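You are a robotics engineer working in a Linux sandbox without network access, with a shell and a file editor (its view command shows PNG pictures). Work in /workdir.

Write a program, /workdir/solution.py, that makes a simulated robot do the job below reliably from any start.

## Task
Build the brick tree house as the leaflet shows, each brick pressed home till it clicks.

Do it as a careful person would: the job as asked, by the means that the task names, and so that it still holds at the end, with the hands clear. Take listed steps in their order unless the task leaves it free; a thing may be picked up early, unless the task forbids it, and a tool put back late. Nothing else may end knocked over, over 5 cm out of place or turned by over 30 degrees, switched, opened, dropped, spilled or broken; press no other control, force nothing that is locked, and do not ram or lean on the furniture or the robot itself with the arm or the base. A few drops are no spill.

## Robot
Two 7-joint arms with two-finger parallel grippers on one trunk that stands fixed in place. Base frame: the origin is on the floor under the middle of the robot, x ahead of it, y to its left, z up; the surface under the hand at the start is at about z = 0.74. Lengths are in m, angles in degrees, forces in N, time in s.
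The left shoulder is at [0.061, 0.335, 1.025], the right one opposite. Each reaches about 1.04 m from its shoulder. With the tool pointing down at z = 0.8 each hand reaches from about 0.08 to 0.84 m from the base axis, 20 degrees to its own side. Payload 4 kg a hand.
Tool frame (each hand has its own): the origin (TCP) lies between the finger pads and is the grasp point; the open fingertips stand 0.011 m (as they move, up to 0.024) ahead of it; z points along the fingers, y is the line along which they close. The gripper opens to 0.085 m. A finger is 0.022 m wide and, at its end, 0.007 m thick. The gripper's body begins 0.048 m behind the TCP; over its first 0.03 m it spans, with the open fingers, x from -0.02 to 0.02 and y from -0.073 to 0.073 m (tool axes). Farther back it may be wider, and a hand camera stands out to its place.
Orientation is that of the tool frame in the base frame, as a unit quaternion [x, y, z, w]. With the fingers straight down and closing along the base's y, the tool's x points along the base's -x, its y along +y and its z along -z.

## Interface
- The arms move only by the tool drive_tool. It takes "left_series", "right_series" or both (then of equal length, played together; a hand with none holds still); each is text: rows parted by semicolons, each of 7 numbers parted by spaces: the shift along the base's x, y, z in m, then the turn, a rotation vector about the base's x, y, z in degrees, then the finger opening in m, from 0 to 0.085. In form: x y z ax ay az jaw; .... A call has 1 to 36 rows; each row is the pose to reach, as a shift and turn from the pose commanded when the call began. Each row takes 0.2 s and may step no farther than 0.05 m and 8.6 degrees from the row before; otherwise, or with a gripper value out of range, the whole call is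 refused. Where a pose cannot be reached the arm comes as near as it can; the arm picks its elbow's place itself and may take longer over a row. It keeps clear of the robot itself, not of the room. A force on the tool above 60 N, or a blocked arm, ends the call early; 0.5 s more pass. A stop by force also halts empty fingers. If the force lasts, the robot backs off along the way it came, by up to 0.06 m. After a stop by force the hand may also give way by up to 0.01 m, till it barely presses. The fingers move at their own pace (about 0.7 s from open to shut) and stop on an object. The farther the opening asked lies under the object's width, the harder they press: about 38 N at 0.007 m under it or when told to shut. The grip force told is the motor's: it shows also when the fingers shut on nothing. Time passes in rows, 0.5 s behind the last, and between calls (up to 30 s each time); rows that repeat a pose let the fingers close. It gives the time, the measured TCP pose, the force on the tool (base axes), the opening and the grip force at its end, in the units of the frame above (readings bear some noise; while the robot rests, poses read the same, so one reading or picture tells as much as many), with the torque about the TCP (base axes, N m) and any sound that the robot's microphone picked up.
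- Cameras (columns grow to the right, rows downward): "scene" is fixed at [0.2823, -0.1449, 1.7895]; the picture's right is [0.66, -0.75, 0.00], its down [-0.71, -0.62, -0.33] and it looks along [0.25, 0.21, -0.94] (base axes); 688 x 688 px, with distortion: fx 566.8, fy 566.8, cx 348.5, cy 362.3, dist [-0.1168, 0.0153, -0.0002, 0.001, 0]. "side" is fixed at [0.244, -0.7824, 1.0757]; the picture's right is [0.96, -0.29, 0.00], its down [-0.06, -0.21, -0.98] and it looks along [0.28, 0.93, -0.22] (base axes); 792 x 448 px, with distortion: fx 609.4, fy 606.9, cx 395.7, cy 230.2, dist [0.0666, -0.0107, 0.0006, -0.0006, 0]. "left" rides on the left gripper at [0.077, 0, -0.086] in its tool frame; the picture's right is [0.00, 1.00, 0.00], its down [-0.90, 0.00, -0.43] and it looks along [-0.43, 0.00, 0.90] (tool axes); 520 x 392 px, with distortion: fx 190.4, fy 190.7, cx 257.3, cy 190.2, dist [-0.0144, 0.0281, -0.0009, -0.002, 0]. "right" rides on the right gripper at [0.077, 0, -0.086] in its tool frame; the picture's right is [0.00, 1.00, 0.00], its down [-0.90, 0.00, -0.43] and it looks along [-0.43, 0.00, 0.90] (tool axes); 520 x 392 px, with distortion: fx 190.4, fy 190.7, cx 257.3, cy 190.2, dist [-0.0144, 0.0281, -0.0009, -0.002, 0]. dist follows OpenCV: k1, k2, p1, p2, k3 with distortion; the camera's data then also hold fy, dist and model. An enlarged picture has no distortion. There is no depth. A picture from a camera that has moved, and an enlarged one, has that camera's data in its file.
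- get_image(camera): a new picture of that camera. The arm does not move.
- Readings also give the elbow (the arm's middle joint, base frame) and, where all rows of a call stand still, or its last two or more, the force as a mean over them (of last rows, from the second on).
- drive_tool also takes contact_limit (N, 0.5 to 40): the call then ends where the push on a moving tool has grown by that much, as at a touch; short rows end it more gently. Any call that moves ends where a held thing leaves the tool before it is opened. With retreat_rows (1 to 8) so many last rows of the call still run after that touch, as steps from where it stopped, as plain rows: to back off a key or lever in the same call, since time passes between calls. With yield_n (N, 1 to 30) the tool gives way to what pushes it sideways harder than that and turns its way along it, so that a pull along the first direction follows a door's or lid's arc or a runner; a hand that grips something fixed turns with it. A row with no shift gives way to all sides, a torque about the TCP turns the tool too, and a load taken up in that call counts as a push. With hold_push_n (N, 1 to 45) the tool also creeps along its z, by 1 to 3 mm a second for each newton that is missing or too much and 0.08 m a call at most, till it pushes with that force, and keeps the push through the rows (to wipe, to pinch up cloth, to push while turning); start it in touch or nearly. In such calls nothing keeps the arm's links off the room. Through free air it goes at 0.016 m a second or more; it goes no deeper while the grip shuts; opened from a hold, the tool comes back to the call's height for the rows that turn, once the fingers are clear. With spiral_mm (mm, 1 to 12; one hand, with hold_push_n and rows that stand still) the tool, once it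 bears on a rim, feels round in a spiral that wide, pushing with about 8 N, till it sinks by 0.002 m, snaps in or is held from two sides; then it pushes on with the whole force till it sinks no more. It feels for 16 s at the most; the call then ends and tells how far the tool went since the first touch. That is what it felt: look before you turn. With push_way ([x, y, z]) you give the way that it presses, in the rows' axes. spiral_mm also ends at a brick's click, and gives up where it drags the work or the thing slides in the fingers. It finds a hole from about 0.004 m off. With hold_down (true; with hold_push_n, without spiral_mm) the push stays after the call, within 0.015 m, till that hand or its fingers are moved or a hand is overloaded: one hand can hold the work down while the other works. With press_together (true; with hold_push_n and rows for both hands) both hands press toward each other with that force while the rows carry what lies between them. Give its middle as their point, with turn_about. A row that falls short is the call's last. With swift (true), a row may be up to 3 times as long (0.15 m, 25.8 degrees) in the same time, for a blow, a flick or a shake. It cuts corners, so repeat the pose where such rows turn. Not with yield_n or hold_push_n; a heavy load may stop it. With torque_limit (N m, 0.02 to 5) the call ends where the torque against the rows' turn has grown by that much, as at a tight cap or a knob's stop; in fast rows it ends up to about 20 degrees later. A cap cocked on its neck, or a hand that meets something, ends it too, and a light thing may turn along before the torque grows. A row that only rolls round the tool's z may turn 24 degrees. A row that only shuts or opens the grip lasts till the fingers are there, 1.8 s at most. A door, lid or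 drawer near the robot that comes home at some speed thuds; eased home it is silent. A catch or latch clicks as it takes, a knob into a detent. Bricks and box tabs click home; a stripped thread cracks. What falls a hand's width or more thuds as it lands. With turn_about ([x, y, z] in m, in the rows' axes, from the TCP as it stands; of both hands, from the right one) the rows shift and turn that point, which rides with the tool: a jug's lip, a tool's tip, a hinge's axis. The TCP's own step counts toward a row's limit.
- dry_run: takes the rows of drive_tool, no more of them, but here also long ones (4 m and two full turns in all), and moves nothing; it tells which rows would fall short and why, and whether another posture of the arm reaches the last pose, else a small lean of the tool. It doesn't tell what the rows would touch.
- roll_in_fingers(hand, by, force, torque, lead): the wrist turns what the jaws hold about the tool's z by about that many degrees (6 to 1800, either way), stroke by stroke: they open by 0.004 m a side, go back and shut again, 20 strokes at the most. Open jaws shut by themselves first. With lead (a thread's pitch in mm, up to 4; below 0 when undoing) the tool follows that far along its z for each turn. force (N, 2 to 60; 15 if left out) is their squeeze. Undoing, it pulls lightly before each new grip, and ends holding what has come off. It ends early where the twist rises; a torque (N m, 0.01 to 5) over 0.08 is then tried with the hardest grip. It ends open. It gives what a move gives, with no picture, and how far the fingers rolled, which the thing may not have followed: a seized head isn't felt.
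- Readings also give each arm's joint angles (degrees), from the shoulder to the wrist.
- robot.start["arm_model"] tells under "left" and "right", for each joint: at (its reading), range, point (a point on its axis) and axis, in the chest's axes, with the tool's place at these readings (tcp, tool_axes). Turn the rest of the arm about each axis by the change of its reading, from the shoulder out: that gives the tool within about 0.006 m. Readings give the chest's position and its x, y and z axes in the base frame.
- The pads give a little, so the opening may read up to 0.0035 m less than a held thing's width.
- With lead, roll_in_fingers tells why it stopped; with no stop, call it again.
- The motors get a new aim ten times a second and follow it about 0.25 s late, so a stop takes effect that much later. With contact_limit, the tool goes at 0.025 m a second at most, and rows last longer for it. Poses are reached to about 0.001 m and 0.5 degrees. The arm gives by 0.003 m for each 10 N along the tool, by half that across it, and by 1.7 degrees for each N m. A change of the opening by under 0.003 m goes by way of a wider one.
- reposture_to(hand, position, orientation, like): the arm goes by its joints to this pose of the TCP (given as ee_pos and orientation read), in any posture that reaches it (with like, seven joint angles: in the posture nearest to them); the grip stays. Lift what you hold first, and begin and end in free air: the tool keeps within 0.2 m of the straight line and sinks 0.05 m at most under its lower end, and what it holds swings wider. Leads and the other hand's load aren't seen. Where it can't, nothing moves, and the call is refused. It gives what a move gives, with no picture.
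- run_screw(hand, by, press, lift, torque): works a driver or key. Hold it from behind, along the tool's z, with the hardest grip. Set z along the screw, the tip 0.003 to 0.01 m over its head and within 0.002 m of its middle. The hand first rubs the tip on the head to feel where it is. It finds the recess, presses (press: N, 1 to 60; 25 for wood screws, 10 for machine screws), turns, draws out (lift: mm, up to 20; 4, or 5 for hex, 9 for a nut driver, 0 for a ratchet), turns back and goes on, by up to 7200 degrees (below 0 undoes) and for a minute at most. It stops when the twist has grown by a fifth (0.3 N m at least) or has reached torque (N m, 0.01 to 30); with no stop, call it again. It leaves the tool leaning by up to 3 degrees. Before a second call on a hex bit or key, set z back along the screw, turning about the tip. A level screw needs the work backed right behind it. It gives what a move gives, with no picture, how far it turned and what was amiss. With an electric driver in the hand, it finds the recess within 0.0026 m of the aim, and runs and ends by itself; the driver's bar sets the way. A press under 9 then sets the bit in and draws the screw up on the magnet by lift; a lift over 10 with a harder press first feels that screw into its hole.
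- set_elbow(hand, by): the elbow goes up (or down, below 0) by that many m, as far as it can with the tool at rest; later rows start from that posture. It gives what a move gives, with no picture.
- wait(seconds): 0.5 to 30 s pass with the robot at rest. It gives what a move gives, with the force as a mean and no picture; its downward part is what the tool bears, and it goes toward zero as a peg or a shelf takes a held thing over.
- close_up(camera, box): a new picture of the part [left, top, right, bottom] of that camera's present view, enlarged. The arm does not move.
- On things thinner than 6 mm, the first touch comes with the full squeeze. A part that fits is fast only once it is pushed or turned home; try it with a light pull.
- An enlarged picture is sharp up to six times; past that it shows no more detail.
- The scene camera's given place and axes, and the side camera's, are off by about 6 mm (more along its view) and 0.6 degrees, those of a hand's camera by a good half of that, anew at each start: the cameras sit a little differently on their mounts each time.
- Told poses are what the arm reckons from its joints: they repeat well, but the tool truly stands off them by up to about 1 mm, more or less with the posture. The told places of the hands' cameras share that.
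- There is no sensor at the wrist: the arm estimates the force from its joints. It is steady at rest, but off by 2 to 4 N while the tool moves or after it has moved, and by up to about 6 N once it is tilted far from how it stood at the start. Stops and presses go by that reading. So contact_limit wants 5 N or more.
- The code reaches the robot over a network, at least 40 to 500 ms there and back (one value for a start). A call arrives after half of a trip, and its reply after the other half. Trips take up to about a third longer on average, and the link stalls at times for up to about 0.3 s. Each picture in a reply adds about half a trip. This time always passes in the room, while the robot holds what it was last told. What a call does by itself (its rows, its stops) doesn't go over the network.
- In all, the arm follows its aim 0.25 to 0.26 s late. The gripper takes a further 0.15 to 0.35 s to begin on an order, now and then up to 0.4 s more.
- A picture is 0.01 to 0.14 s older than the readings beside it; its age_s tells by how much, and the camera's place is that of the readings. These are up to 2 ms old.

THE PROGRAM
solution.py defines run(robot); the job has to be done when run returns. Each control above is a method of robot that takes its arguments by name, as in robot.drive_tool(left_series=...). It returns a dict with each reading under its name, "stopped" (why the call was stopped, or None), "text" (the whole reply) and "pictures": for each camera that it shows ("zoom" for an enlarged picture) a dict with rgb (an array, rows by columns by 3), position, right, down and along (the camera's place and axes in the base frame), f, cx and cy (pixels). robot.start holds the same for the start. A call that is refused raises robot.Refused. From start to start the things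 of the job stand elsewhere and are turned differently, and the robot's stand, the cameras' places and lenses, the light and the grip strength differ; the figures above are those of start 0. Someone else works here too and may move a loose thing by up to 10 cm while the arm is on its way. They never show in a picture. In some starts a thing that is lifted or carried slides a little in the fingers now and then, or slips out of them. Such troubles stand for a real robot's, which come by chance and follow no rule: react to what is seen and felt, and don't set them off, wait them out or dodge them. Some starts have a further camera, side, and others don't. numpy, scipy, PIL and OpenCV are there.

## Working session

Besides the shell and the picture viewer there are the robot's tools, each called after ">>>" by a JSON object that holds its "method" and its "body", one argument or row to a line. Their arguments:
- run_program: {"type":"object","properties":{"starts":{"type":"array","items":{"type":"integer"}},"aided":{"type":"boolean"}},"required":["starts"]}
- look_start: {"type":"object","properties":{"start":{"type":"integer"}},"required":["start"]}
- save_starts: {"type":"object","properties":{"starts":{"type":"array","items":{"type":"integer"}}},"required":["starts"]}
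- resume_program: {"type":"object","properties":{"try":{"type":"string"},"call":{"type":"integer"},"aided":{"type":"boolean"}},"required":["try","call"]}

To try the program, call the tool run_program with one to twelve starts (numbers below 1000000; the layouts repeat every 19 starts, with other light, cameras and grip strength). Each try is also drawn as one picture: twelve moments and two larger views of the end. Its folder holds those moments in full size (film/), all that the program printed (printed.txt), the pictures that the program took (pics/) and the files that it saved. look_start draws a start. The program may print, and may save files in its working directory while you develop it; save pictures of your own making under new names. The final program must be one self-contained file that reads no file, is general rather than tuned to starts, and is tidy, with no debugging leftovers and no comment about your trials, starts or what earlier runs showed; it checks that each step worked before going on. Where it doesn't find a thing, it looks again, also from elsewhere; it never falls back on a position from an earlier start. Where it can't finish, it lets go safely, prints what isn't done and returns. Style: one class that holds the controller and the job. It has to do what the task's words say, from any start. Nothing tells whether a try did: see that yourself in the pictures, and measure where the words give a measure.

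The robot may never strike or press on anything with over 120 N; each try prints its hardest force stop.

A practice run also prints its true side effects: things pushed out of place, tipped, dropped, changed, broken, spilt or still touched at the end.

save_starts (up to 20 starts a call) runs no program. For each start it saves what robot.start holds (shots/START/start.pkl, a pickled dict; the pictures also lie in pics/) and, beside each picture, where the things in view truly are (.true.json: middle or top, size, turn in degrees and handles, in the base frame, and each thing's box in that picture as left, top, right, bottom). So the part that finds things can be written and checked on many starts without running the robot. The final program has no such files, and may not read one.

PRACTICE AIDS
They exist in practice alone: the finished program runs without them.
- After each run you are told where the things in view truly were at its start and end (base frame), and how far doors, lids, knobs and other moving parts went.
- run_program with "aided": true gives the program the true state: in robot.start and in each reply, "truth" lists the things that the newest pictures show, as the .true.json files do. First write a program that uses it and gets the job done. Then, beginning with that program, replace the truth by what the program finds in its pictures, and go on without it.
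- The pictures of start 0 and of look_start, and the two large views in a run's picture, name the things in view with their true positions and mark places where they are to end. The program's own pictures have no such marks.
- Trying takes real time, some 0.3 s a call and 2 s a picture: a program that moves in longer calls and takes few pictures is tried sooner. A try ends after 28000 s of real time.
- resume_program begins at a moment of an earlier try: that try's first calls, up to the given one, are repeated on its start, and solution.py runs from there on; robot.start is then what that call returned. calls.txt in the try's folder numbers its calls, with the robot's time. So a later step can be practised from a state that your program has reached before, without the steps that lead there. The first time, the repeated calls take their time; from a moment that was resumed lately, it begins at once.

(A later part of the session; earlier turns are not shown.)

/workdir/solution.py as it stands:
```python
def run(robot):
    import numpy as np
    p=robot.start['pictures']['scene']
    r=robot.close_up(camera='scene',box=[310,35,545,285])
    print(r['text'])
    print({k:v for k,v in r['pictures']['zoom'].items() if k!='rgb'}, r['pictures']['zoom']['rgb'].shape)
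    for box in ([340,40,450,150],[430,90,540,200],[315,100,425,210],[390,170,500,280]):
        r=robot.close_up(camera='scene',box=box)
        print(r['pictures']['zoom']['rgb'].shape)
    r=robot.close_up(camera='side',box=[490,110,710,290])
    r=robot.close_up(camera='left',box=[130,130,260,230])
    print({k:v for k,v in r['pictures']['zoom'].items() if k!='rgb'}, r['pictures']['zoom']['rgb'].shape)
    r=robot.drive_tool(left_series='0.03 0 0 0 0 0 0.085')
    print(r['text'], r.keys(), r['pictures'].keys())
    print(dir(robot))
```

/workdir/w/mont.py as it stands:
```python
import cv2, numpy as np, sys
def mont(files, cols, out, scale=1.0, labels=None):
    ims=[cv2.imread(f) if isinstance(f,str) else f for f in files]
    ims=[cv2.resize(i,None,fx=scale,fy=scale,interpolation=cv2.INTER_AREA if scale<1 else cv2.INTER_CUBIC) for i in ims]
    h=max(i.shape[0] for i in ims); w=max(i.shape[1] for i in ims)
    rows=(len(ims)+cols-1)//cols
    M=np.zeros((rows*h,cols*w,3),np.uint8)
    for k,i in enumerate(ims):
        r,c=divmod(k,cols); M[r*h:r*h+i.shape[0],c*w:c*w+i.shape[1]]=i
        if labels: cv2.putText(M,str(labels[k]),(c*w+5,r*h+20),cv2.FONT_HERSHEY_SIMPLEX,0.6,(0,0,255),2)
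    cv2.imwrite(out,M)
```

View /workdir/w/m1.png

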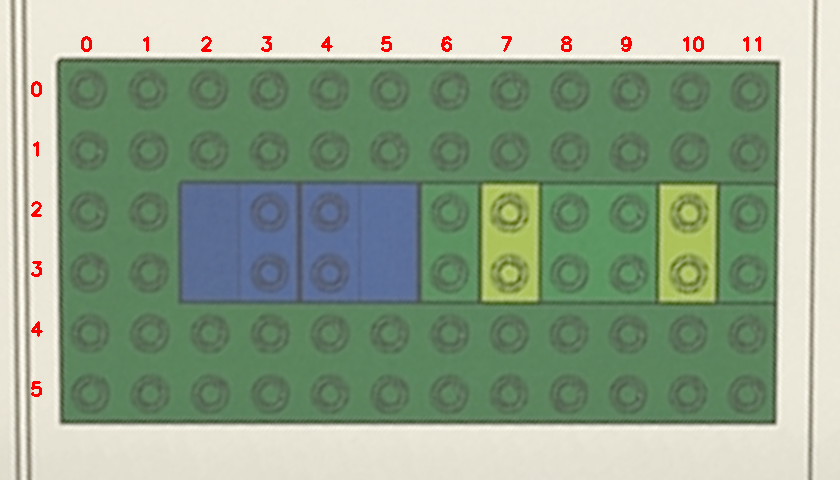

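View /workdir/w/m2.png

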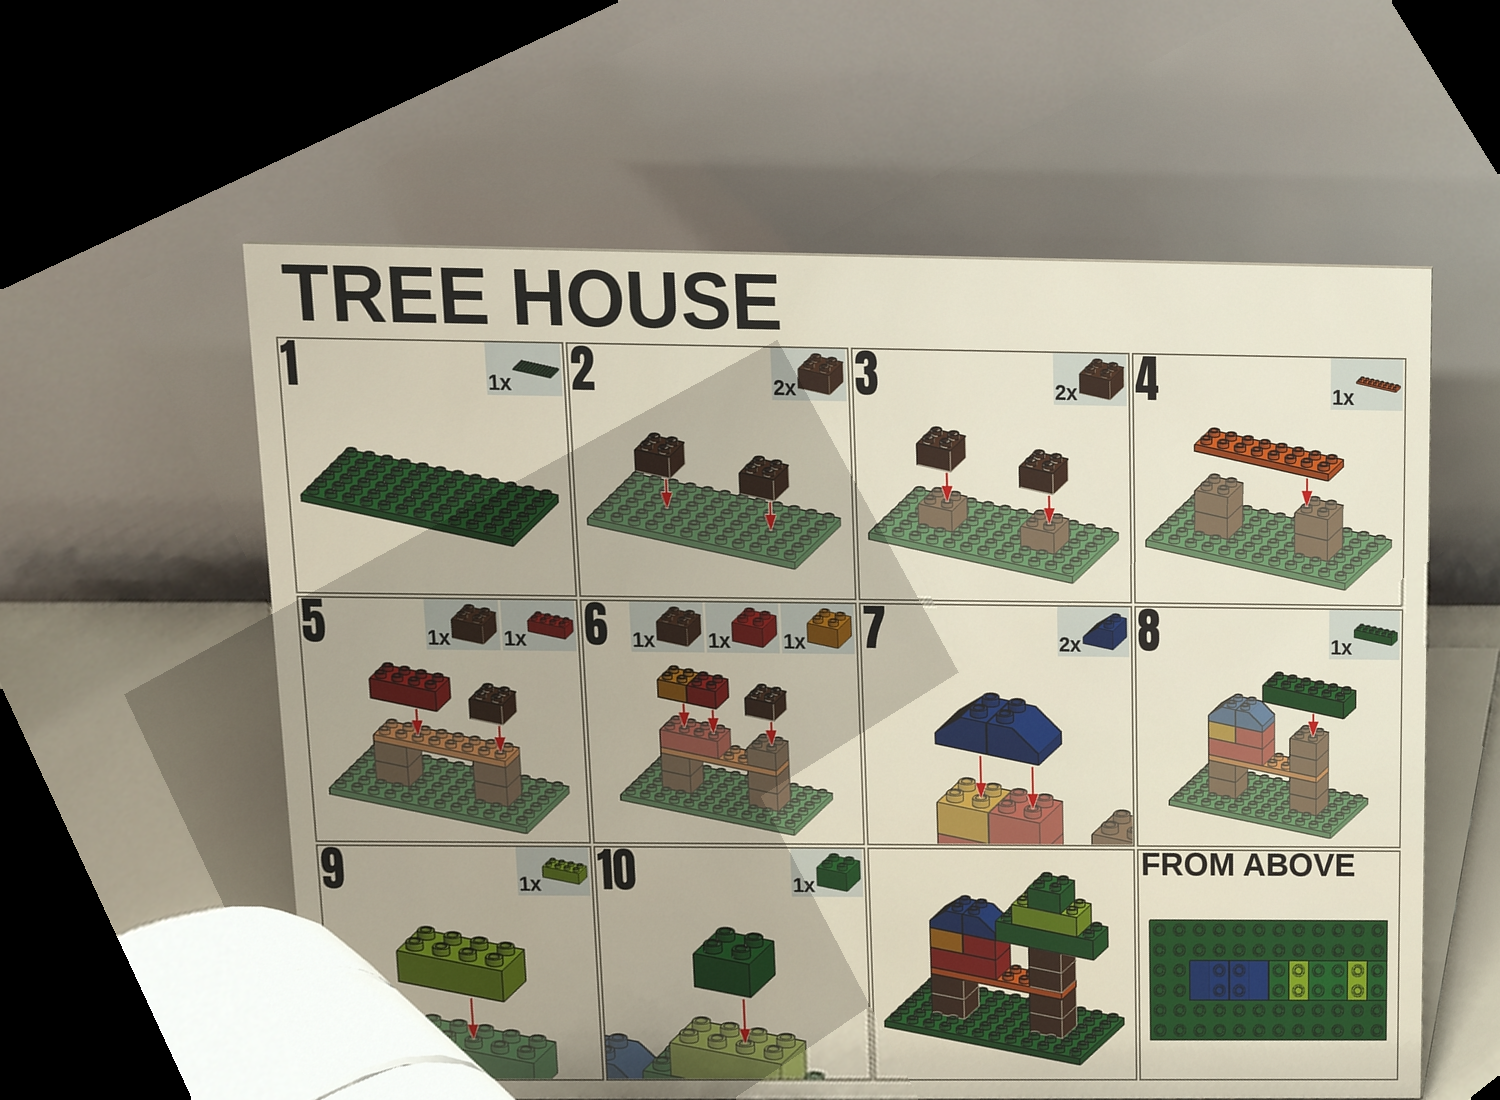

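```bash
cd /workdir; cp w/m2.png w/leaflet.png; cat > w/leaf2.py <<'E'
import cv2, numpy as np, json, sys
sys.path.insert(0,'w')
from mont import *
T=cv2.imread('w/leaflet.png')[240:1100,240:1440]
Ts=cv2.resize(T,None,fx=0.4,fy=0.4,interpolation=cv2.INTER_AREA)
s=cv2.SIFT_create(contrastThreshold=0.02)
k0,d0=s.detectAndCompute(cv2.GaussianBlur(Ts,(0,0),1.0),None)
out=[]
for i in range(19):
    best=None
    for c in ('scene','side'):
        I=cv2.resize(cv2.imread(f'shots/{i}/pics/000_{c}.png'),None,fx=2,fy=2,interpolation=cv2.INTER_CUBIC)
        k,d=s.detectAndCompute(I,None)
        m=[a for a,b in cv2.BFMatcher().knnMatch(d0,d,k=2) if a.distance<0.85*b.distance]
        if len(m)<6: continue
        H,inl=cv2.findHomography(np.float32([k[a.trainIdx].pt for a in m]),np.float32([k0[a.queryIdx].pt for a in m]),cv2.RANSAC,4)
        if H is not None and (best is None or inl.sum()>best[0]): best=(inl.sum(),cv2.warpPerspective(I,H,Ts.shape[1::-1]))
    out.append(best[1][130:,:])
mont(out,4,'w/m1.png',0.9,list(range(19)))
E
python3 w/leaf2.py
cat > w/base.py <<'E'
import numpy as np, pickle, time
from scipy.spatial.transform import Rotation as Rot
def down(yaw, pitch=0.0):
    a=np.radians(yaw)
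    R=np.array([[np.cos(a),np.sin(a),0],[np.sin(a),-np.cos(a),0],[0,0,-1.]]).T
    return R@Rot.from_euler('y',pitch,degrees=True).as_matrix()
class X:
    def __init__(s,robot):
        s.r=robot; s.last=robot.start; s.jaw={'left':0.085,'right':0.085}; s.log=[]
    def pose(s,h):
        return np.array(s.last[h+'_ee_pos']), Rot.from_quat(s.last[h+'_orientation']).as_matrix()
    def note(s,tag,h):
        r=s.last
        extra=[l for l in r['text'].split('\n') if not l.startswith(('left','right','clock','chest'))]
        print(tag,'t',r['clock'],r[h+'_ee_pos'],r[h+'_orientation'],'F',r[h+'_force'],'T',r[h+'_wrist_torque'],'w',r[h+'_grip_width'],r[h+'_gripper_force'],'stop:',r['stopped'],extra)
    def go(s,h,p=None,R=None,jaw=None,hold=1,step=0.04,tag='go',**kw):
        p0,R0=s.pose(h)
        p=p0 if p is None else np.array(p,float); R=R0 if R is None else R
        if jaw is not None: s.jaw[h]=jaw
        d=p-p0; w=Rot.from_matrix(R@R0.T).as_rotvec(degrees=True)
        n=int(max(1,np.ceil(np.linalg.norm(d)/step),np.ceil(np.linalg.norm(w)/8)))
        rows=[np.r_[d*k/n,w*k/n,s.jaw[h]] for k in list(range(1,n+1))+[n]*hold]
        s.last=s.r.drive_tool(**{h+'_series':';'.join(' '.join('%.5f'%v for v in r) for r in rows)},**kw)
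        s.note(tag+' err %s'%np.round((s.pose(h)[0]-p)*1000,1),h); return s.last
    def still(s,h,n=2,jaw=None,tag='still',**kw):
        if jaw is not None: s.jaw[h]=jaw
        s.last=s.r.drive_tool(**{h+'_series':';'.join(['0 0 0 0 0 0 %.4f'%s.jaw[h]]*n)},**kw)
        s.note(tag,h); return s.last
    def pic(s,cam,tag=''):
        r=s.r.get_image(camera=cam); s.log.append((tag,cam,r)); return r
    def zoom(s,cam,box,tag=''):
        r=s.r.close_up(camera=cam,box=[float(b) for b in box]); s.log.append((tag,cam,r)); return r
    def zoom_at(s,h,P,z,tag=''):
        p,R=s.pose(h); c=p+R@np.array([0.077,0,-0.086])
        A=np.array([[0,1,0],[-0.9023,0,-0.4311],[-0.4311,0,0.9023]])@R.T
        q=A@(np.array(P)-c); u=257.3+190.4*q[0]/q[2]; v=190.2+190.7*q[1]/q[2]
        return s.zoom(h,[round(u-260/z),round(v-196/z),round(u+260/z),round(v+196/z)],tag)
    def save(s):
        pickle.dump(s.log,open('log.pkl','wb'))
E
cat w/base.py > solution.py; cat >> solution.py <<'E'
def run(robot):
    x=X(robot); h='left'
    t0=time.time()
    x.go('right',[0.35,-0.4,1.1])
    base=np.array([0.593,0.019,0.7574]); yaw=-95
    x.go(h,[0.593,0.019,0.88],down(-95))
    print(x.last['text'])
    r=x.pic(h,'base'); print(r.keys(), r['text'])
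    r=x.zoom_at(h,base,1.6,'base'); print(r.keys(), r['text'])
    x.zoom_at(h,base,4,'base')
    print(robot.dry_run(left_series='0.1 0 0 0 0 0 0.08; 0.3 0 0 0 0 0 0.08; 0 0 0 0 0 100 0.08; 0 0 0 0 0 200 0.08'))
    b=np.array([0.683,-0.064,0.7606])
    x.go(h,[0.615,0.409,0.88],down(-118))
    b=np.array([0.615,0.409,0.7606])
    x.pic(h,'brown'); x.zoom_at(h,b,4,'brown')
    x.go(h,b+[0,0,0.06],down(-118),jaw=0.055)
    x.zoom_at(h,b,3,'brown')
    x.go(h,b+[0,0,0.018],down(-118))
    x.still(h,2,jaw=0.0)
    x.zoom_at(h,b,2.5,'gripped'); x.zoom('side',[340,200,460,270])
    x.go(h,b+[0,0,0.08],down(-118))
    x.pic(h,'held'); x.zoom_at(h,x.pose(h)[0]-[0,0,0.015],3,'held')
    u=np.array([np.cos(np.radians(yaw)),np.sin(np.radians(yaw)),0])
    t=base+u*0.048+[0,0,0.0096+0.018]
    x.go(h,t+[0,0,0.05],down(yaw))
    x.go(h,t+[0,0,0.05],down(yaw))
    x.zoom_at(h,t,2,'hover')
    x.go(h,t+[0,0,0.008],down(yaw),step=0.02)
    x.go(h,t+[0,0,0.008],down(yaw),step=0.02)
    x.zoom_at(h,t-[0,0,0.015],3,'near')
    x.go(h,t+[0,0,-0.002],down(yaw),step=0.001,contact_limit=6,tag='touch')
    x.zoom_at(h,t-[0,0,0.015],3,'touch')
    x.still(h,10,hold_push_n=15,tag='push15')
    x.still(h,10,hold_push_n=25,tag='push25')
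    x.still(h,10,hold_push_n=40,tag='push40')
    print(x.last['text'])
    x.zoom_at(h,t-[0,0,0.015],3,'pressed')
    x.still(h,2,jaw=0.05)
    x.go(h,t+[0,0,0.05],down(yaw))
    x.zoom_at(h,t-[0,0,0.015],3,'after')
    x.go(h,t+[0,0,0.07],down(yaw),jaw=0.0,hold=4)
    x.zoom('side',[380,180,620,350])
    x.save(); print('real',time.time()-t0)
E
```

```text
(no output)
```

View /workdir/w/m1.png

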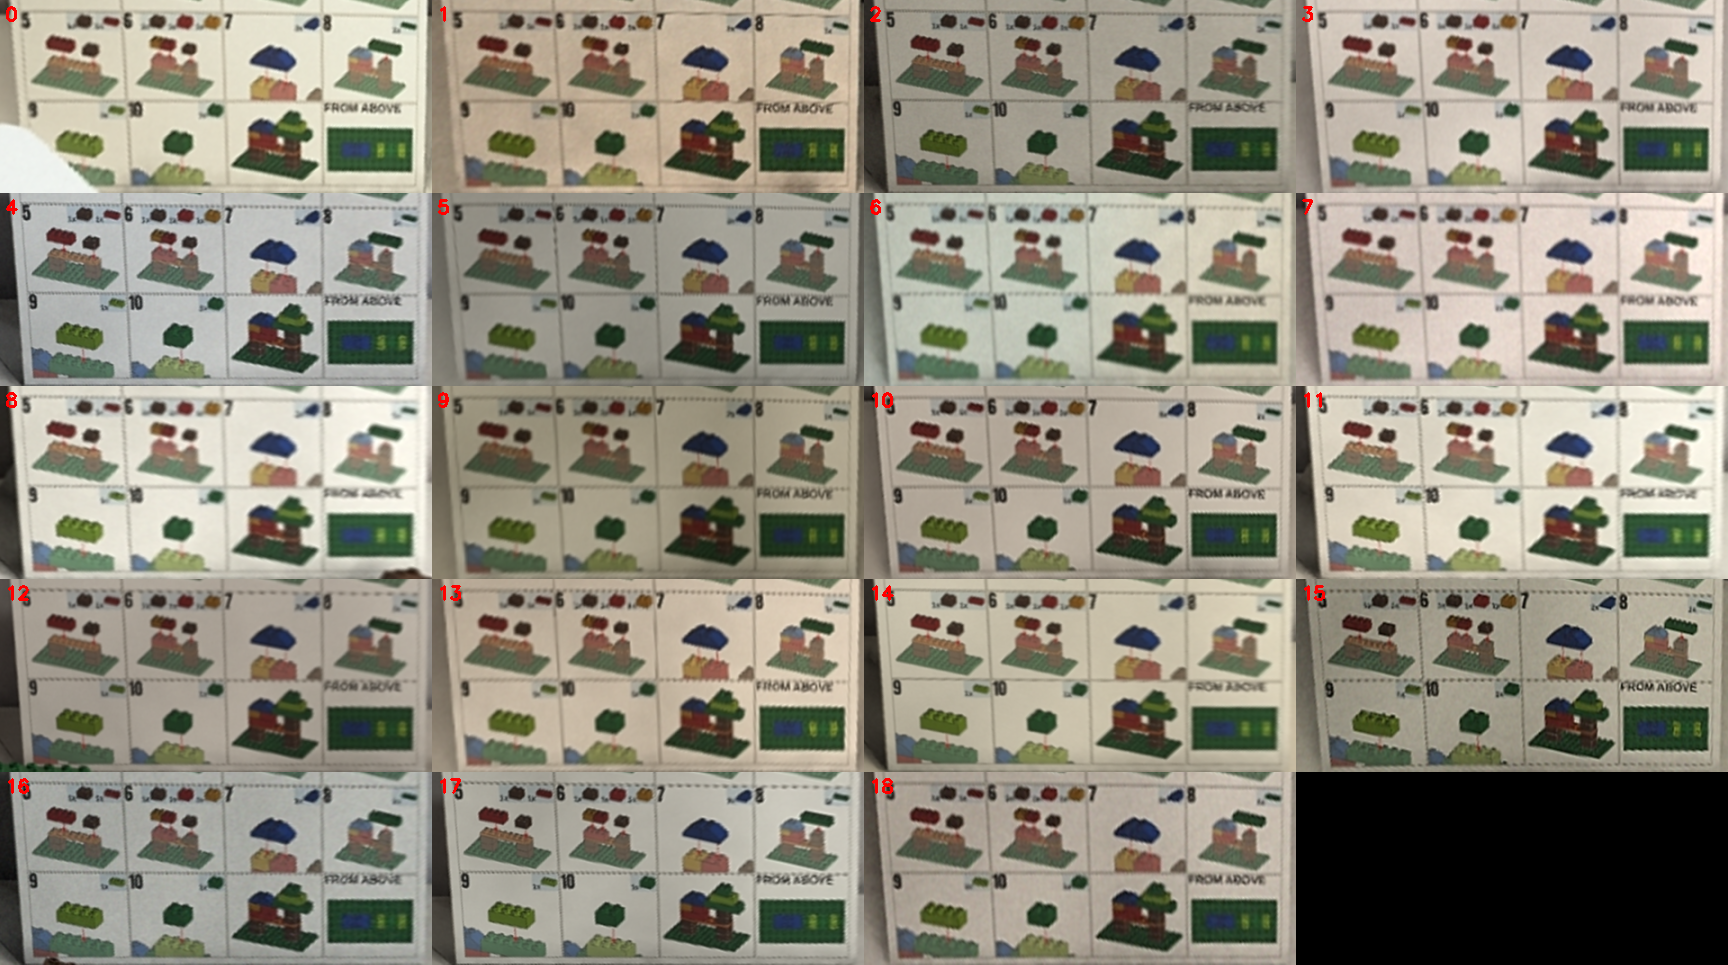

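>>> {"method": "run_program", "body": {
  "starts": [0],
  "aided": true
}}

```text
start 0: the program ran to its end; ended at 37 s after 35 calls; force stops 0; side effects: none; picture: runs/003_start0/film.png
truly, at the start (base frame, m): green base plate middle [0.593, 0.019, 0.756], turned -95.0 degrees; brown two-by-two brick middle [0.615, 0.409, 0.763], turned -118.0 degrees; brown two-by-two brick middle [0.521, 0.395, 0.763], turned 26.0 degrees; brown two-by-two brick middle [0.683, -0.064, 0.763], turned -110.0 degrees; brown two-by-two brick middle [0.784, 0.284, 0.763], turned 0.0 degrees; orange two-by-eight building plate middle [0.746, 0.138, 0.756], turned 82.0 degrees; red two-by-four brick middle [0.758, -0.038, 0.763], turned -17.0 degrees; brown two-by-two brick middle [0.826, 0.34, 0.763], turned -21.0 degrees; yellow two-by-two brick middle [0.527, 0.175, 0.763], turned -106.0 degrees; red two-by-two brick middle [0.462, -0.192, 0.752], turned -148.0 degrees; brown two-by-two brick middle [0.462, 0.322, 0.752], turned 13.0 degrees; blue two-by-two sloped brick middle [0.597, 0.162, 0.763], turned -147.0 degrees; blue two-by-two sloped brick middle [0.467, 0.022, 0.757], turned -90.0 degrees; green two-by-six brick middle [0.741, 0.029, 0.763], turned -10.0 degrees; light green two-by-four brick middle [0.569, -0.19, 0.763], turned -140.0 degrees; green two-by-two brick middle [0.491, -0.055, 0.763], turned 63.0 degrees
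truly, at the end (base frame, m): green base plate middle [0.595, 0.017, 0.756], turned -95.0 degrees; brown two-by-two brick middle [0.591, -0.03, 0.769], turned -95.0 degrees; brown two-by-two brick middle [0.521, 0.395, 0.763], turned 26.0 degrees; brown two-by-two brick middle [0.683, -0.064, 0.763], turned -110.0 degrees; brown two-by-two brick middle [0.784, 0.284, 0.763], turned 0.0 degrees; orange two-by-eight building plate middle [0.746, 0.138, 0.756], turned 82.0 degrees; red two-by-four brick middle [0.758, -0.038, 0.763], turned -17.0 degrees; brown two-by-two brick middle [0.826, 0.34, 0.763], turned -21.0 degrees; yellow two-by-two brick middle [0.527, 0.175, 0.763], turned -106.0 degrees; red two-by-two brick middle [0.462, -0.192, 0.752], turned -148.0 degrees; brown two-by-two brick middle [0.462, 0.322, 0.752], turned 13.0 degrees; blue two-by-two sloped brick middle [0.597, 0.162, 0.763], turned -147.0 degrees; blue two-by-two sloped brick middle [0.467, 0.022, 0.757], turned -90.0 degrees; green two-by-six brick middle [0.741, 0.029, 0.763], turned -10.0 degrees; light green two-by-four brick middle [0.569, -0.19, 0.763], turned -140.0 degrees; green two-by-two brick middle [0.491, -0.055, 0.763], turned 63.0 degrees
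F [0.2, 0.2, -0.2] T [0.0, -0.01, -0.01] w 0.0315 38.1 stop: None []
go err [-0.3  0.   0.4] t 21.1 [0.5885, -0.0288, 0.7934] [-0.676, 0.737, 0.001, -0.002] F [0.3, 0.4, 0.9] T [-0.11, 0.14, -0.03] w 0.0315 37.7 stop: None []
touch err [ 0.1 -0.1  5.6] t 23.7 [0.5889, -0.0289, 0.7886] [-0.676, 0.737, 0.001, -0.002] F [-1.1, 0.5, 2.4] T [-0.04, -0.21, -0.07] w 0.0315 38.0 stop: stopped in row 9 (left hand): the force on the tool changed by as much as was asked; the commanded pose now lies on the row's line, as far along as the tool got ["stopped in row 9 (left hand): the force on the tool changed by as much as was asked; the commanded pose now lies on the row's line, as far along as the tool got"]
push15 t 26.4 [0.5893, -0.0296, 0.7855] [-0.676, 0.737, -0.001, 0.0] F [-4.0, 2.0, 14.7] T [0.33, -0.08, -0.02] w 0.0315 37.7 stop: None ['heard: click']
push25 t 29.0 [0.5896, -0.0297, 0.7852] [-0.676, 0.737, -0.002, 0.001] F [-6.1, 4.5, 24.4] T [0.36, -0.03, -0.03] w 0.0315 37.9 stop: None []
push40 t 31.6 [0.5916, -0.0312, 0.7851] [-0.674, 0.738, -0.004, 0.0] F [-9.5, 6.7, 38.6] T [0.28, 0.15, -0.07] w 0.0315 37.9 stop: None []
clock: 31.6
left_ee_pos: [0.5916, -0.0312, 0.7851]
left_orientation: [-0.674, 0.738, -0.004, 0.0]
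left_force: [-9.5, 6.7, 38.6]
left_mean force: [-10.22, 7.17, 37.86]
left_wrist_torque: [0.28, 0.15, -0.07]
left_grip_width: 0.0315
left_gripper_force: 37.9
left_joint angles: [32.1, 59.5, -4.6, 58.1, 4.4, 62.1, 58.7]
left_elbow: [0.3701, 0.1421, 1.2392]
right_ee_pos: [0.3488, -0.3999, 1.1007]
right_orientation: [-0.001, 1.0, 0.0, 0.001]
right_force: [0.3, -0.3, -1.3]
right_mean force: [-0.1, -0.07, -0.7]
right_wrist_torque: [0.12, 0.05, 0.01]
right_grip_width: 0.0853
right_gripper_force: 0.1
right_joint angles: [-84.8, 29.5, -107.5, 97.0, 28.1, 92.3, 156.2]
right_elbow: [0.065, -0.5319, 1.394]
left joints allow a turn about the tool's z of: [140.0, -260.0]
chest position: [-0.0008, 0.0003, 1.0249]
chest axes: [[1.0, 0.0, 0.0009], [0.0, 1.0, -0.0002], [-0.0009, 0.0002, 1.0]]
still t 34.0 [0.5909, -0.0309, 0.7849] [-0.674, 0.738, -0.004, 0.001] F [-3.3, -0.5, 0.5] T [0.24, -0.37, -0.13] w 0.0504 0.1 stop: None []
go err [ -2.8   2.  -27.7] t 35.2 [0.586, -0.0268, 0.8073] [-0.674, 0.738, 0.003, 0.0] F [-2.5, 1.5, -0.5] T [-0.2, -0.36, -0.14] w 0.0504 0.1 stop: None []
go err [ 0.2 -0.4 -0.5] t 37.1 [0.589, -0.0292, 0.8545] [-0.678, 0.735, 0.002, 0.001] F [-3.0, 3.1, -0.1] T [-0.32, -0.51, 0.05] w 0.0 31.0 stop: None []
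real 62.535951375961304
```

```bash
cd /workdir; cut -c1-330 runs/003_start0/printed.txt | grep -v "^right_\|^left_\|^chest" | head -40; ls runs/003_start0 runs/003_start0/pics | head -70 | tr '\n' ' '; python3 -c "
import sys,glob; sys.path.insert(0,'w')
from mont import *
f=sorted(glob.glob('runs/003_start0/pics/*.png'))[4:]; 
f=[x for x in f if cv2.imread(x).shape[0]==392]
mont(f[:12],4,'w/m1.png',1.0,[x[-12:-4] for x in f])
"
```

```text
go err [-0.1  0.   0.2] t 1.8 [0.3499, -0.4, 1.1002] [-0.001, 1.0, 0.0, 0.002] F [0.7, 0.6, 0.9] T [-0.05, 0.14, -0.04] w 0.0853 0.0 stop: None []
go err [ 0.  -0.5 -0.2] t 4.8 [0.593, 0.0185, 0.8798] [-0.676, 0.737, 0.0, 0.0] F [-2.4, 0.7, 0.5] T [-0.06, -0.31, 0.03] w 0.0853 0.0 stop: None []
clock: 4.8
left joints allow a turn about the tool's z of: [130.0, -270.0]
dict_keys(['stopped', 'text', 'taken', 'truth', 'pictures']) taken
dict_keys(['stopped', 'text', '1.60 times; it has an f, cx and cy of its own', 'truth', 'pictures']) 1.60 times; it has an f, cx and cy of its own
{'stopped': None, 'text': 'left hand would fall short: row 2, 3 (row 2: joint 4 at its end (1 is at the shoulder); short by 0.186 m and 0.0 degrees; another posture of the arm reaches the last pose)', 'left hand would fall short': 'row 2, 3 (row 2: joint 4 at its end (1 is at the shoulder); short by 0.186 m and 0.0 degrees; anot
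go err [-0.3  1.1  0.1] t 8.0 [0.6147, 0.4101, 0.8801] [-0.515, 0.857, 0.0, 0.001] F [-2.3, 1.8, 0.3] T [-0.33, -0.34, -0.07] w 0.0853 0.0 stop: None []
go err [ 0.3 -0.5 -0.1] t 9.5 [0.6153, 0.4085, 0.8205] [-0.515, 0.857, 0.001, -0.002] F [-1.6, -0.1, -0.2] T [0.16, -0.13, -0.13] w 0.0552 0.2 stop: None []
go err [ 0.3 -0.1  0.2] t 10.8 [0.6153, 0.4089, 0.7788] [-0.515, 0.857, -0.001, 0.002] F [-1.4, 0.6, -0.5] T [0.01, -0.09, -0.05] w 0.0552 0.0 stop: None []
still t 12.4 [0.6153, 0.4088, 0.7791] [-0.515, 0.857, -0.001, 0.002] F [-1.3, 0.9, -0.6] T [0.0, -0.09, -0.06] w 0.0315 37.6 stop: None []
go err [-0.1 -0.2  0.7] t 13.9 [0.6149, 0.4088, 0.8413] [-0.515, 0.857, 0.0, 0.001] F [-2.4, 0.3, -1.7] T [-0.01, -0.37, -0.06] w 0.0315 38.1 stop: None []
go err [ 0.1  0.1 -1.1] t 17.4 [0.5889, -0.0287, 0.8339] [-0.672, 0.74, 0.0, -0.002] F [-1.8, 1.8, -0.5] T [-0.21, -0.11, -0.01] w 0.0315 37.8 stop: None []
go err [ 0.5  0.4 -0.1] t 18.6 [0.5893, -0.0284, 0.8349] [-0.679, 0.734, -0.001, -0.002] F [-0.6, -0.3, -1.2] T [0.08, -0.02, 0.03] w 0.0315 37.8 stop: None []
go err [-0.1  0.   0.4] t 20.1 [0.5887, -0.0288, 0.7934] [-0.676, 0.737, 0.0, 0.003] F [0.2, 0.2, -0.2] T [0.0, -0.01, -0.01] w 0.0315 38.1 stop: None []
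go err [-0.3  0.   0.4] t 21.1 [0.5885, -0.0288, 0.7934] [-0.676, 0.737, 0.001, -0.002] F [0.3, 0.4, 0.9] T [-0.11, 0.14, -0.03] w 0.0315 37.7 stop: None []
touch err [ 0.1 -0.1  5.6] t 23.7 [0.5889, -0.0289, 0.7886] [-0.676, 0.737, 0.001, -0.002] F [-1.1, 0.5, 2.4] T [-0.04, -0.21, -0.07] w 0.0315 38.0 stop: stopped in row 9 (left hand): the force on the tool changed by as much as was asked; the commanded pose now lies on the row's line, as far along as the tool got ["stopped in ro
push15 t 26.4 [0.5893, -0.0296, 0.7855] [-0.676, 0.737, -0.001, 0.0] F [-4.0, 2.0, 14.7] T [0.33, -0.08, -0.02] w 0.0315 37.7 stop: None ['heard: click']
push25 t 29.0 [0.5896, -0.0297, 0.7852] [-0.676, 0.737, -0.002, 0.001] F [-6.1, 4.5, 24.4] T [0.36, -0.03, -0.03] w 0.0315 37.9 stop: None []
push40 t 31.6 [0.5916, -0.0312, 0.7851] [-0.674, 0.738, -0.004, 0.0] F [-9.5, 6.7, 38.6] T [0.28, 0.15, -0.07] w 0.0315 37.9 stop: None []
clock: 31.6
left joints allow a turn about the tool's z of: [140.0, -260.0]
still t 34.0 [0.5909, -0.0309, 0.7849] [-0.674, 0.738, -0.004, 0.001] F [-3.3, -0.5, 0.5] T [0.24, -0.37, -0.13] w 0.0504 0.1 stop: None []
go err [ -2.8   2.  -27.7] t 35.2 [0.586, -0.0268, 0.8073] [-0.674, 0.738, 0.003, 0.0] F [-2.5, 1.5, -0.5] T [-0.2, -0.36, -0.14] w 0.0504 0.1 stop: None []
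go err [ 0.2 -0.4 -0.5] t 37.1 [0.589, -0.0292, 0.8545] [-0.678, 0.735, 0.002, 0.001] F [-3.0, 3.1, -0.1] T [-0.32, -0.51, 0.05] w 0.0 31.0 stop: None []
real 62.535951375961304
runs/003_start0: calls.txt film film.png log.pkl pics printed.txt solution.py  runs/003_start0/pics: 000_left.json 000_left.png 000_right.json 000_right.png 000_scene.json 000_scene.png 000_side.json 000_side.png 003_left.json 003_left.png 004_zoom.json 004_zoom.png 005_zoom.json 005_zoom.png 009_left.json 009_left.png 010_zoom.json 010_zoom.png 012_zoom.json 012_zoom.png 016_zoom.json 016_zoom.png 017_zoom.json 017_zoom.png 019_left.json 019_left.png 020_zoom.json 020_zoom.png 024_zoom.json 024_zoom.png 027_zoom.json 027_zoom.png 030_zoom.json 030_zoom.png 035_zoom.json 035_zoom.png 039_zoom.json 039_zoom.png 041_zoom.json 041_zoom.png 
```

View /workdir/w/m1.png

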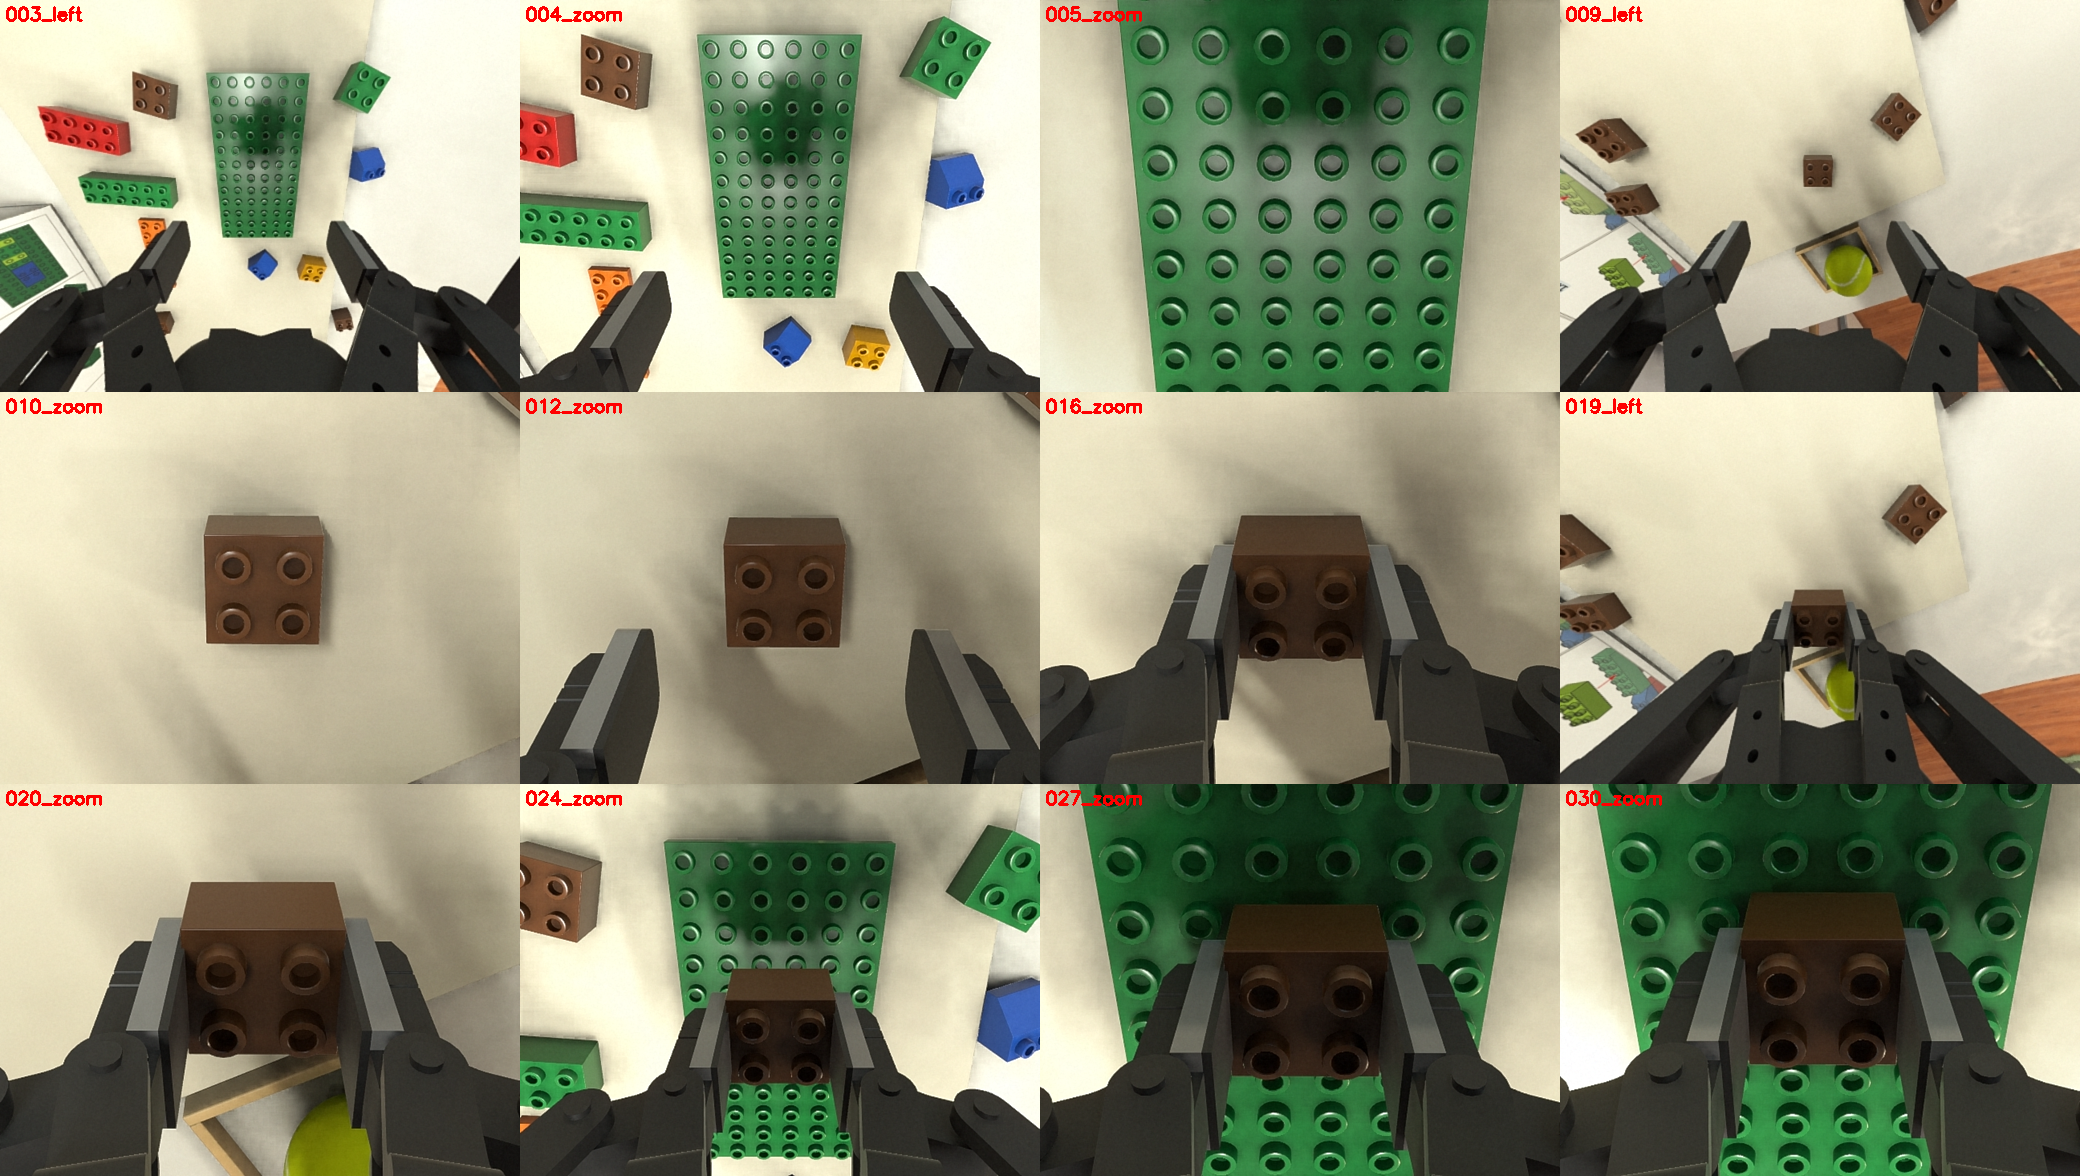

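```bash
cd /workdir; cat >> w/base.py <<'E'
def zoom_fixed(x,cam,P,z,tag=''):
    p=x.r.start['pictures'][cam]; A=np.array([p['right'],p['down'],p['along']]); q=A@(np.array(P)-p['position'])
    u=p['cx']+p['f']*q[0]/q[2]; v=p['cy']+p['f']*q[1]/q[2]; H,W=p['rgb'].shape[:2]
    return x.zoom(cam,[round(u-W/2/z),round(v-H/2/z),round(u+W/2/z),round(v+H/2/z)],tag)
def tr(r,name):
    for t in r['truth']:
        if name in t['name']: print('   TRUTH',t['name'],t['centre'],t['yaw'],t['tilt'])
E
cat w/base.py > solution.py; cat >> solution.py <<'E'
def run(robot):
    x=X(robot); h='right'
    x.go('left',[0.35,0.4,1.1])
    # finger profiles from the side camera
    P=np.array([0.40,-0.40,0.98]); v=P-robot.start['pictures']['side']['position']; a=np.degrees(np.arctan2(v[1],v[0]))
    x.go(h,P,down(a+180))
    for j in (0.085,0.045,0.0):
        x.still(h,3,jaw=j); zoom_fixed(x,'side',P+[0,0,0.07],1.5,'finger')
    x.go(h,P,down(a+90),jaw=0.045); zoom_fixed(x,'side',P+[0,0,0.07],1.2,'finger')
    # slope
    h='left'
    x.go('right',[0.35,-0.4,1.1])
    b=np.array([0.597,0.162,0.7606])
    for yaw in (-147,-57,33):
        x.go(h,b+[0,0,0.07],down(yaw),jaw=0.085); x.zoom_at(h,b,5,'slope')
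    # turn a brown brick on its side, then upside down
    b=np.array([0.615,0.409,0.7606])
    x.go(h,b+[0,0,0.1],down(-28,0),jaw=0.055)
    for k in range(2):
        x.go(h,b+[0,0,0.08],down(-28,55),jaw=0.055)
        x.zoom_at(h,b,3,'flip')
        R=down(-28,55); print('tool z',R[:,2],'tool x',R[:,0])
        x.go(h,b+[0,0,0.004+0.006*k]-0.013*R[:,2],R,contact_limit=8)
        x.still(h,2,jaw=0.0)
        x.go(h,b+[0,0,0.08],R)
        R=down(-28,-35)
        x.go(h,b+[0,0,0.08],R)
        zoom_fixed(x,'side',b+[0,0,0.08],4,'flip')
        x.go(h,b+[0,0,0.013]-0.013*R[:,2],R)
        x.go(h,b+[0,0,-0.004]-0.013*R[:,2],R,contact_limit=6)
        x.still(h,2,jaw=0.055)
        x.go(h,b+[0,0,0.08],R)
        x.go(h,b+[0,0,0.07],down(-28)); r=x.zoom_at(h,b,5,'flipped'); tr(r,'brown')
        x.go(h,b+[0,0,0.07],down(-130)); r=x.zoom_at(h,b,5,'flipped')
        b=np.array([t for t in r['truth'] if 'brown' in t['name']][0]['centre']); b[2]=0.7606
    # drag the plate by pressing on it
    base=np.array([0.593,0.019,0.762])
    x.go(h,base+[0,0,0.08],down(-5),jaw=0.06)
    x.go(h,base+[0,0,0.03],down(-5))
    x.go(h,base+[0,0,0.0],down(-5),contact_limit=6,tag='touch')
    zoom_fixed(x,'side',base,4,'drag')
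    p=x.pose(h)[0]
    x.go(h,p+[0.03,0,0],down(-5),step=0.005,hold_push_n=8,tag='drag'); tr(x.zoom_at(h,base,1.5,'drag'),'base')
    x.go(h,p+[0.03,0,0],down(-20),step=0.005,hold_push_n=8,tag='turn'); tr(x.zoom_at(h,base,1.5,'drag'),'base')
    x.go(h,p+[0.03,0,0.05],down(-20))
    x.go(h,p+[0.03,0,0.05],down(-20))
    x.save()
E
```

```text
(no output)
```

>>> {"method": "run_program", "body": {
  "starts": [0],
  "aided": true
}}

```text
start 0: the program crashed; ended at 7 s after 4 calls; force stops 0; side effects: none; picture: runs/004_start0/film.png
truly, at the start (base frame, m): green base plate middle [0.593, 0.019, 0.756], turned -95.0 degrees; brown two-by-two brick middle [0.615, 0.409, 0.763], turned -118.0 degrees; brown two-by-two brick middle [0.521, 0.395, 0.763], turned 26.0 degrees; brown two-by-two brick middle [0.683, -0.064, 0.763], turned -110.0 degrees; brown two-by-two brick middle [0.784, 0.284, 0.763], turned 0.0 degrees; orange two-by-eight building plate middle [0.746, 0.138, 0.756], turned 82.0 degrees; red two-by-four brick middle [0.758, -0.038, 0.763], turned -17.0 degrees; brown two-by-two brick middle [0.826, 0.34, 0.763], turned -21.0 degrees; yellow two-by-two brick middle [0.527, 0.175, 0.763], turned -106.0 degrees; red two-by-two brick middle [0.462, -0.192, 0.752], turned -148.0 degrees; brown two-by-two brick middle [0.462, 0.322, 0.752], turned 13.0 degrees; blue two-by-two sloped brick middle [0.597, 0.162, 0.763], turned -147.0 degrees; blue two-by-two sloped brick middle [0.467, 0.022, 0.757], turned -90.0 degrees; green two-by-six brick middle [0.741, 0.029, 0.763], turned -10.0 degrees; light green two-by-four brick middle [0.569, -0.19, 0.763], turned -140.0 degrees; green two-by-two brick middle [0.491,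 -0.055, 0.763], turned 63.0 degrees
truly, at the end (base frame, m): green base plate middle [0.593, 0.019, 0.756], turned -95.0 degrees; brown two-by-two brick middle [0.615, 0.409, 0.763], turned -118.0 degrees; brown two-by-two brick middle [0.521, 0.395, 0.763], turned 26.0 degrees; brown two-by-two brick middle [0.683, -0.064, 0.763], turned -110.0 degrees; brown two-by-two brick middle [0.784, 0.284, 0.763], turned 0.0 degrees; orange two-by-eight building plate middle [0.746, 0.138, 0.756], turned 82.0 degrees; red two-by-four brick middle [0.758, -0.038, 0.763], turned -17.0 degrees; brown two-by-two brick middle [0.826, 0.34, 0.763], turned -21.0 degrees; yellow two-by-two brick middle [0.527, 0.175, 0.763], turned -106.0 degrees; red two-by-two brick middle [0.462, -0.192, 0.752], turned -148.0 degrees; brown two-by-two brick middle [0.462, 0.322, 0.752], turned 13.0 degrees; blue two-by-two sloped brick middle [0.597, 0.162, 0.763], turned -147.0 degrees; blue two-by-two sloped brick middle [0.467, 0.022, 0.757], turned -90.0 degrees; green two-by-six brick middle [0.741, 0.029, 0.763], turned -10.0 degrees; light green two-by-four brick middle [0.569, -0.19, 0.763], turned -140.0 degrees; green two-by-two brick middle [0.491, -0.055, 0.763], turned 63.0 degrees
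go err [ 0.  -0.7 -0.2] t 3.6 [0.35, 0.3993, 1.0998] [-0.001, 1.0, 0.0, 0.0] F [-2.2, 0.5, 0.2] T [0.05, -0.35, -0.04] w 0.0853 0.0 stop: None []
go err [4.1 8.1 4.6] t 6.0 [0.4041, -0.3919, 0.9846] [-0.528, 0.849, 0.0, 0.002] F [-0.2, -0.1, 1.5] T [0.05, 0.04, -0.05] w 0.0853 0.1 stop: None []
still t 7.2 [0.4042, -0.392, 0.9848] [-0.527, 0.85, -0.001, 0.001] F [0.4, 0.6, 0.3] T [-0.07, 0.13, 0.0] w 0.0853 0.0 stop: None []
Traceback (most recent call last):
  File "solution.py", line 54, in run
    x.still(h,3,jaw=j); zoom_fixed(x,'side',P+[0,0,0.07],1.5,'finger')
                        ~~~~~~~~~~^^^^^^^^^^^^^^^^^^^^^^^^^^^^^^^^^^^^
  File "solution.py", line 43, in zoom_fixed
    return x.zoom(cam,[round(u-W/2/z),round(v-H/2/z),round(u+W/2/z),round(v+H/2/z)],tag)
           ~~~~~~^^^^^^^^^^^^^^^^^^^^^^^^^^^^^^^^^^^^^^^^^^^^^^^^^^^^^^^^^^^^^^^^^^^^^^^
  File "solution.py", line 32, in zoom
    r=s.r.close_up(camera=cam,box=[float(b) for b in box]); s.log.append((tag,cam,r)); return r
Refused: -17.0 is not a number from 0 to 448
```

```bash
cd /workdir; python3 - <<'E'
s=open('w/base.py').read()
s=s.replace("""        r=s.r.close_up(camera=cam,box=[float(b) for b in box])""","""        H,W=s.r.start['pictures'][cam]['rgb'].shape[:2]; box=np.array(box,float)
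        box[[0,2]]+=max(0,-box[0])-max(0,box[2]-W); box[[1,3]]+=max(0,-box[1])-max(0,box[3]-H)
        r=s.r.close_up(camera=cam,box=[float(b) for b in box])""")
open('w/base.py','w').write(s)
t=open('solution.py').read()
run=t[t.index('def run(robot)'):]
run=run.replace("x.go('left',[0.35,0.4,1.1])","x.go('left',[0.35,0.4,1.1]); print(x.last['text'])",1).replace("x.go(h,P,down(a+180))","x.go(h,P,down(a+180)); print(x.last['text']); x.go(h,P,down(a+180))")
open('solution.py','w').write(s+run)
E
```

```text
(no output)
```

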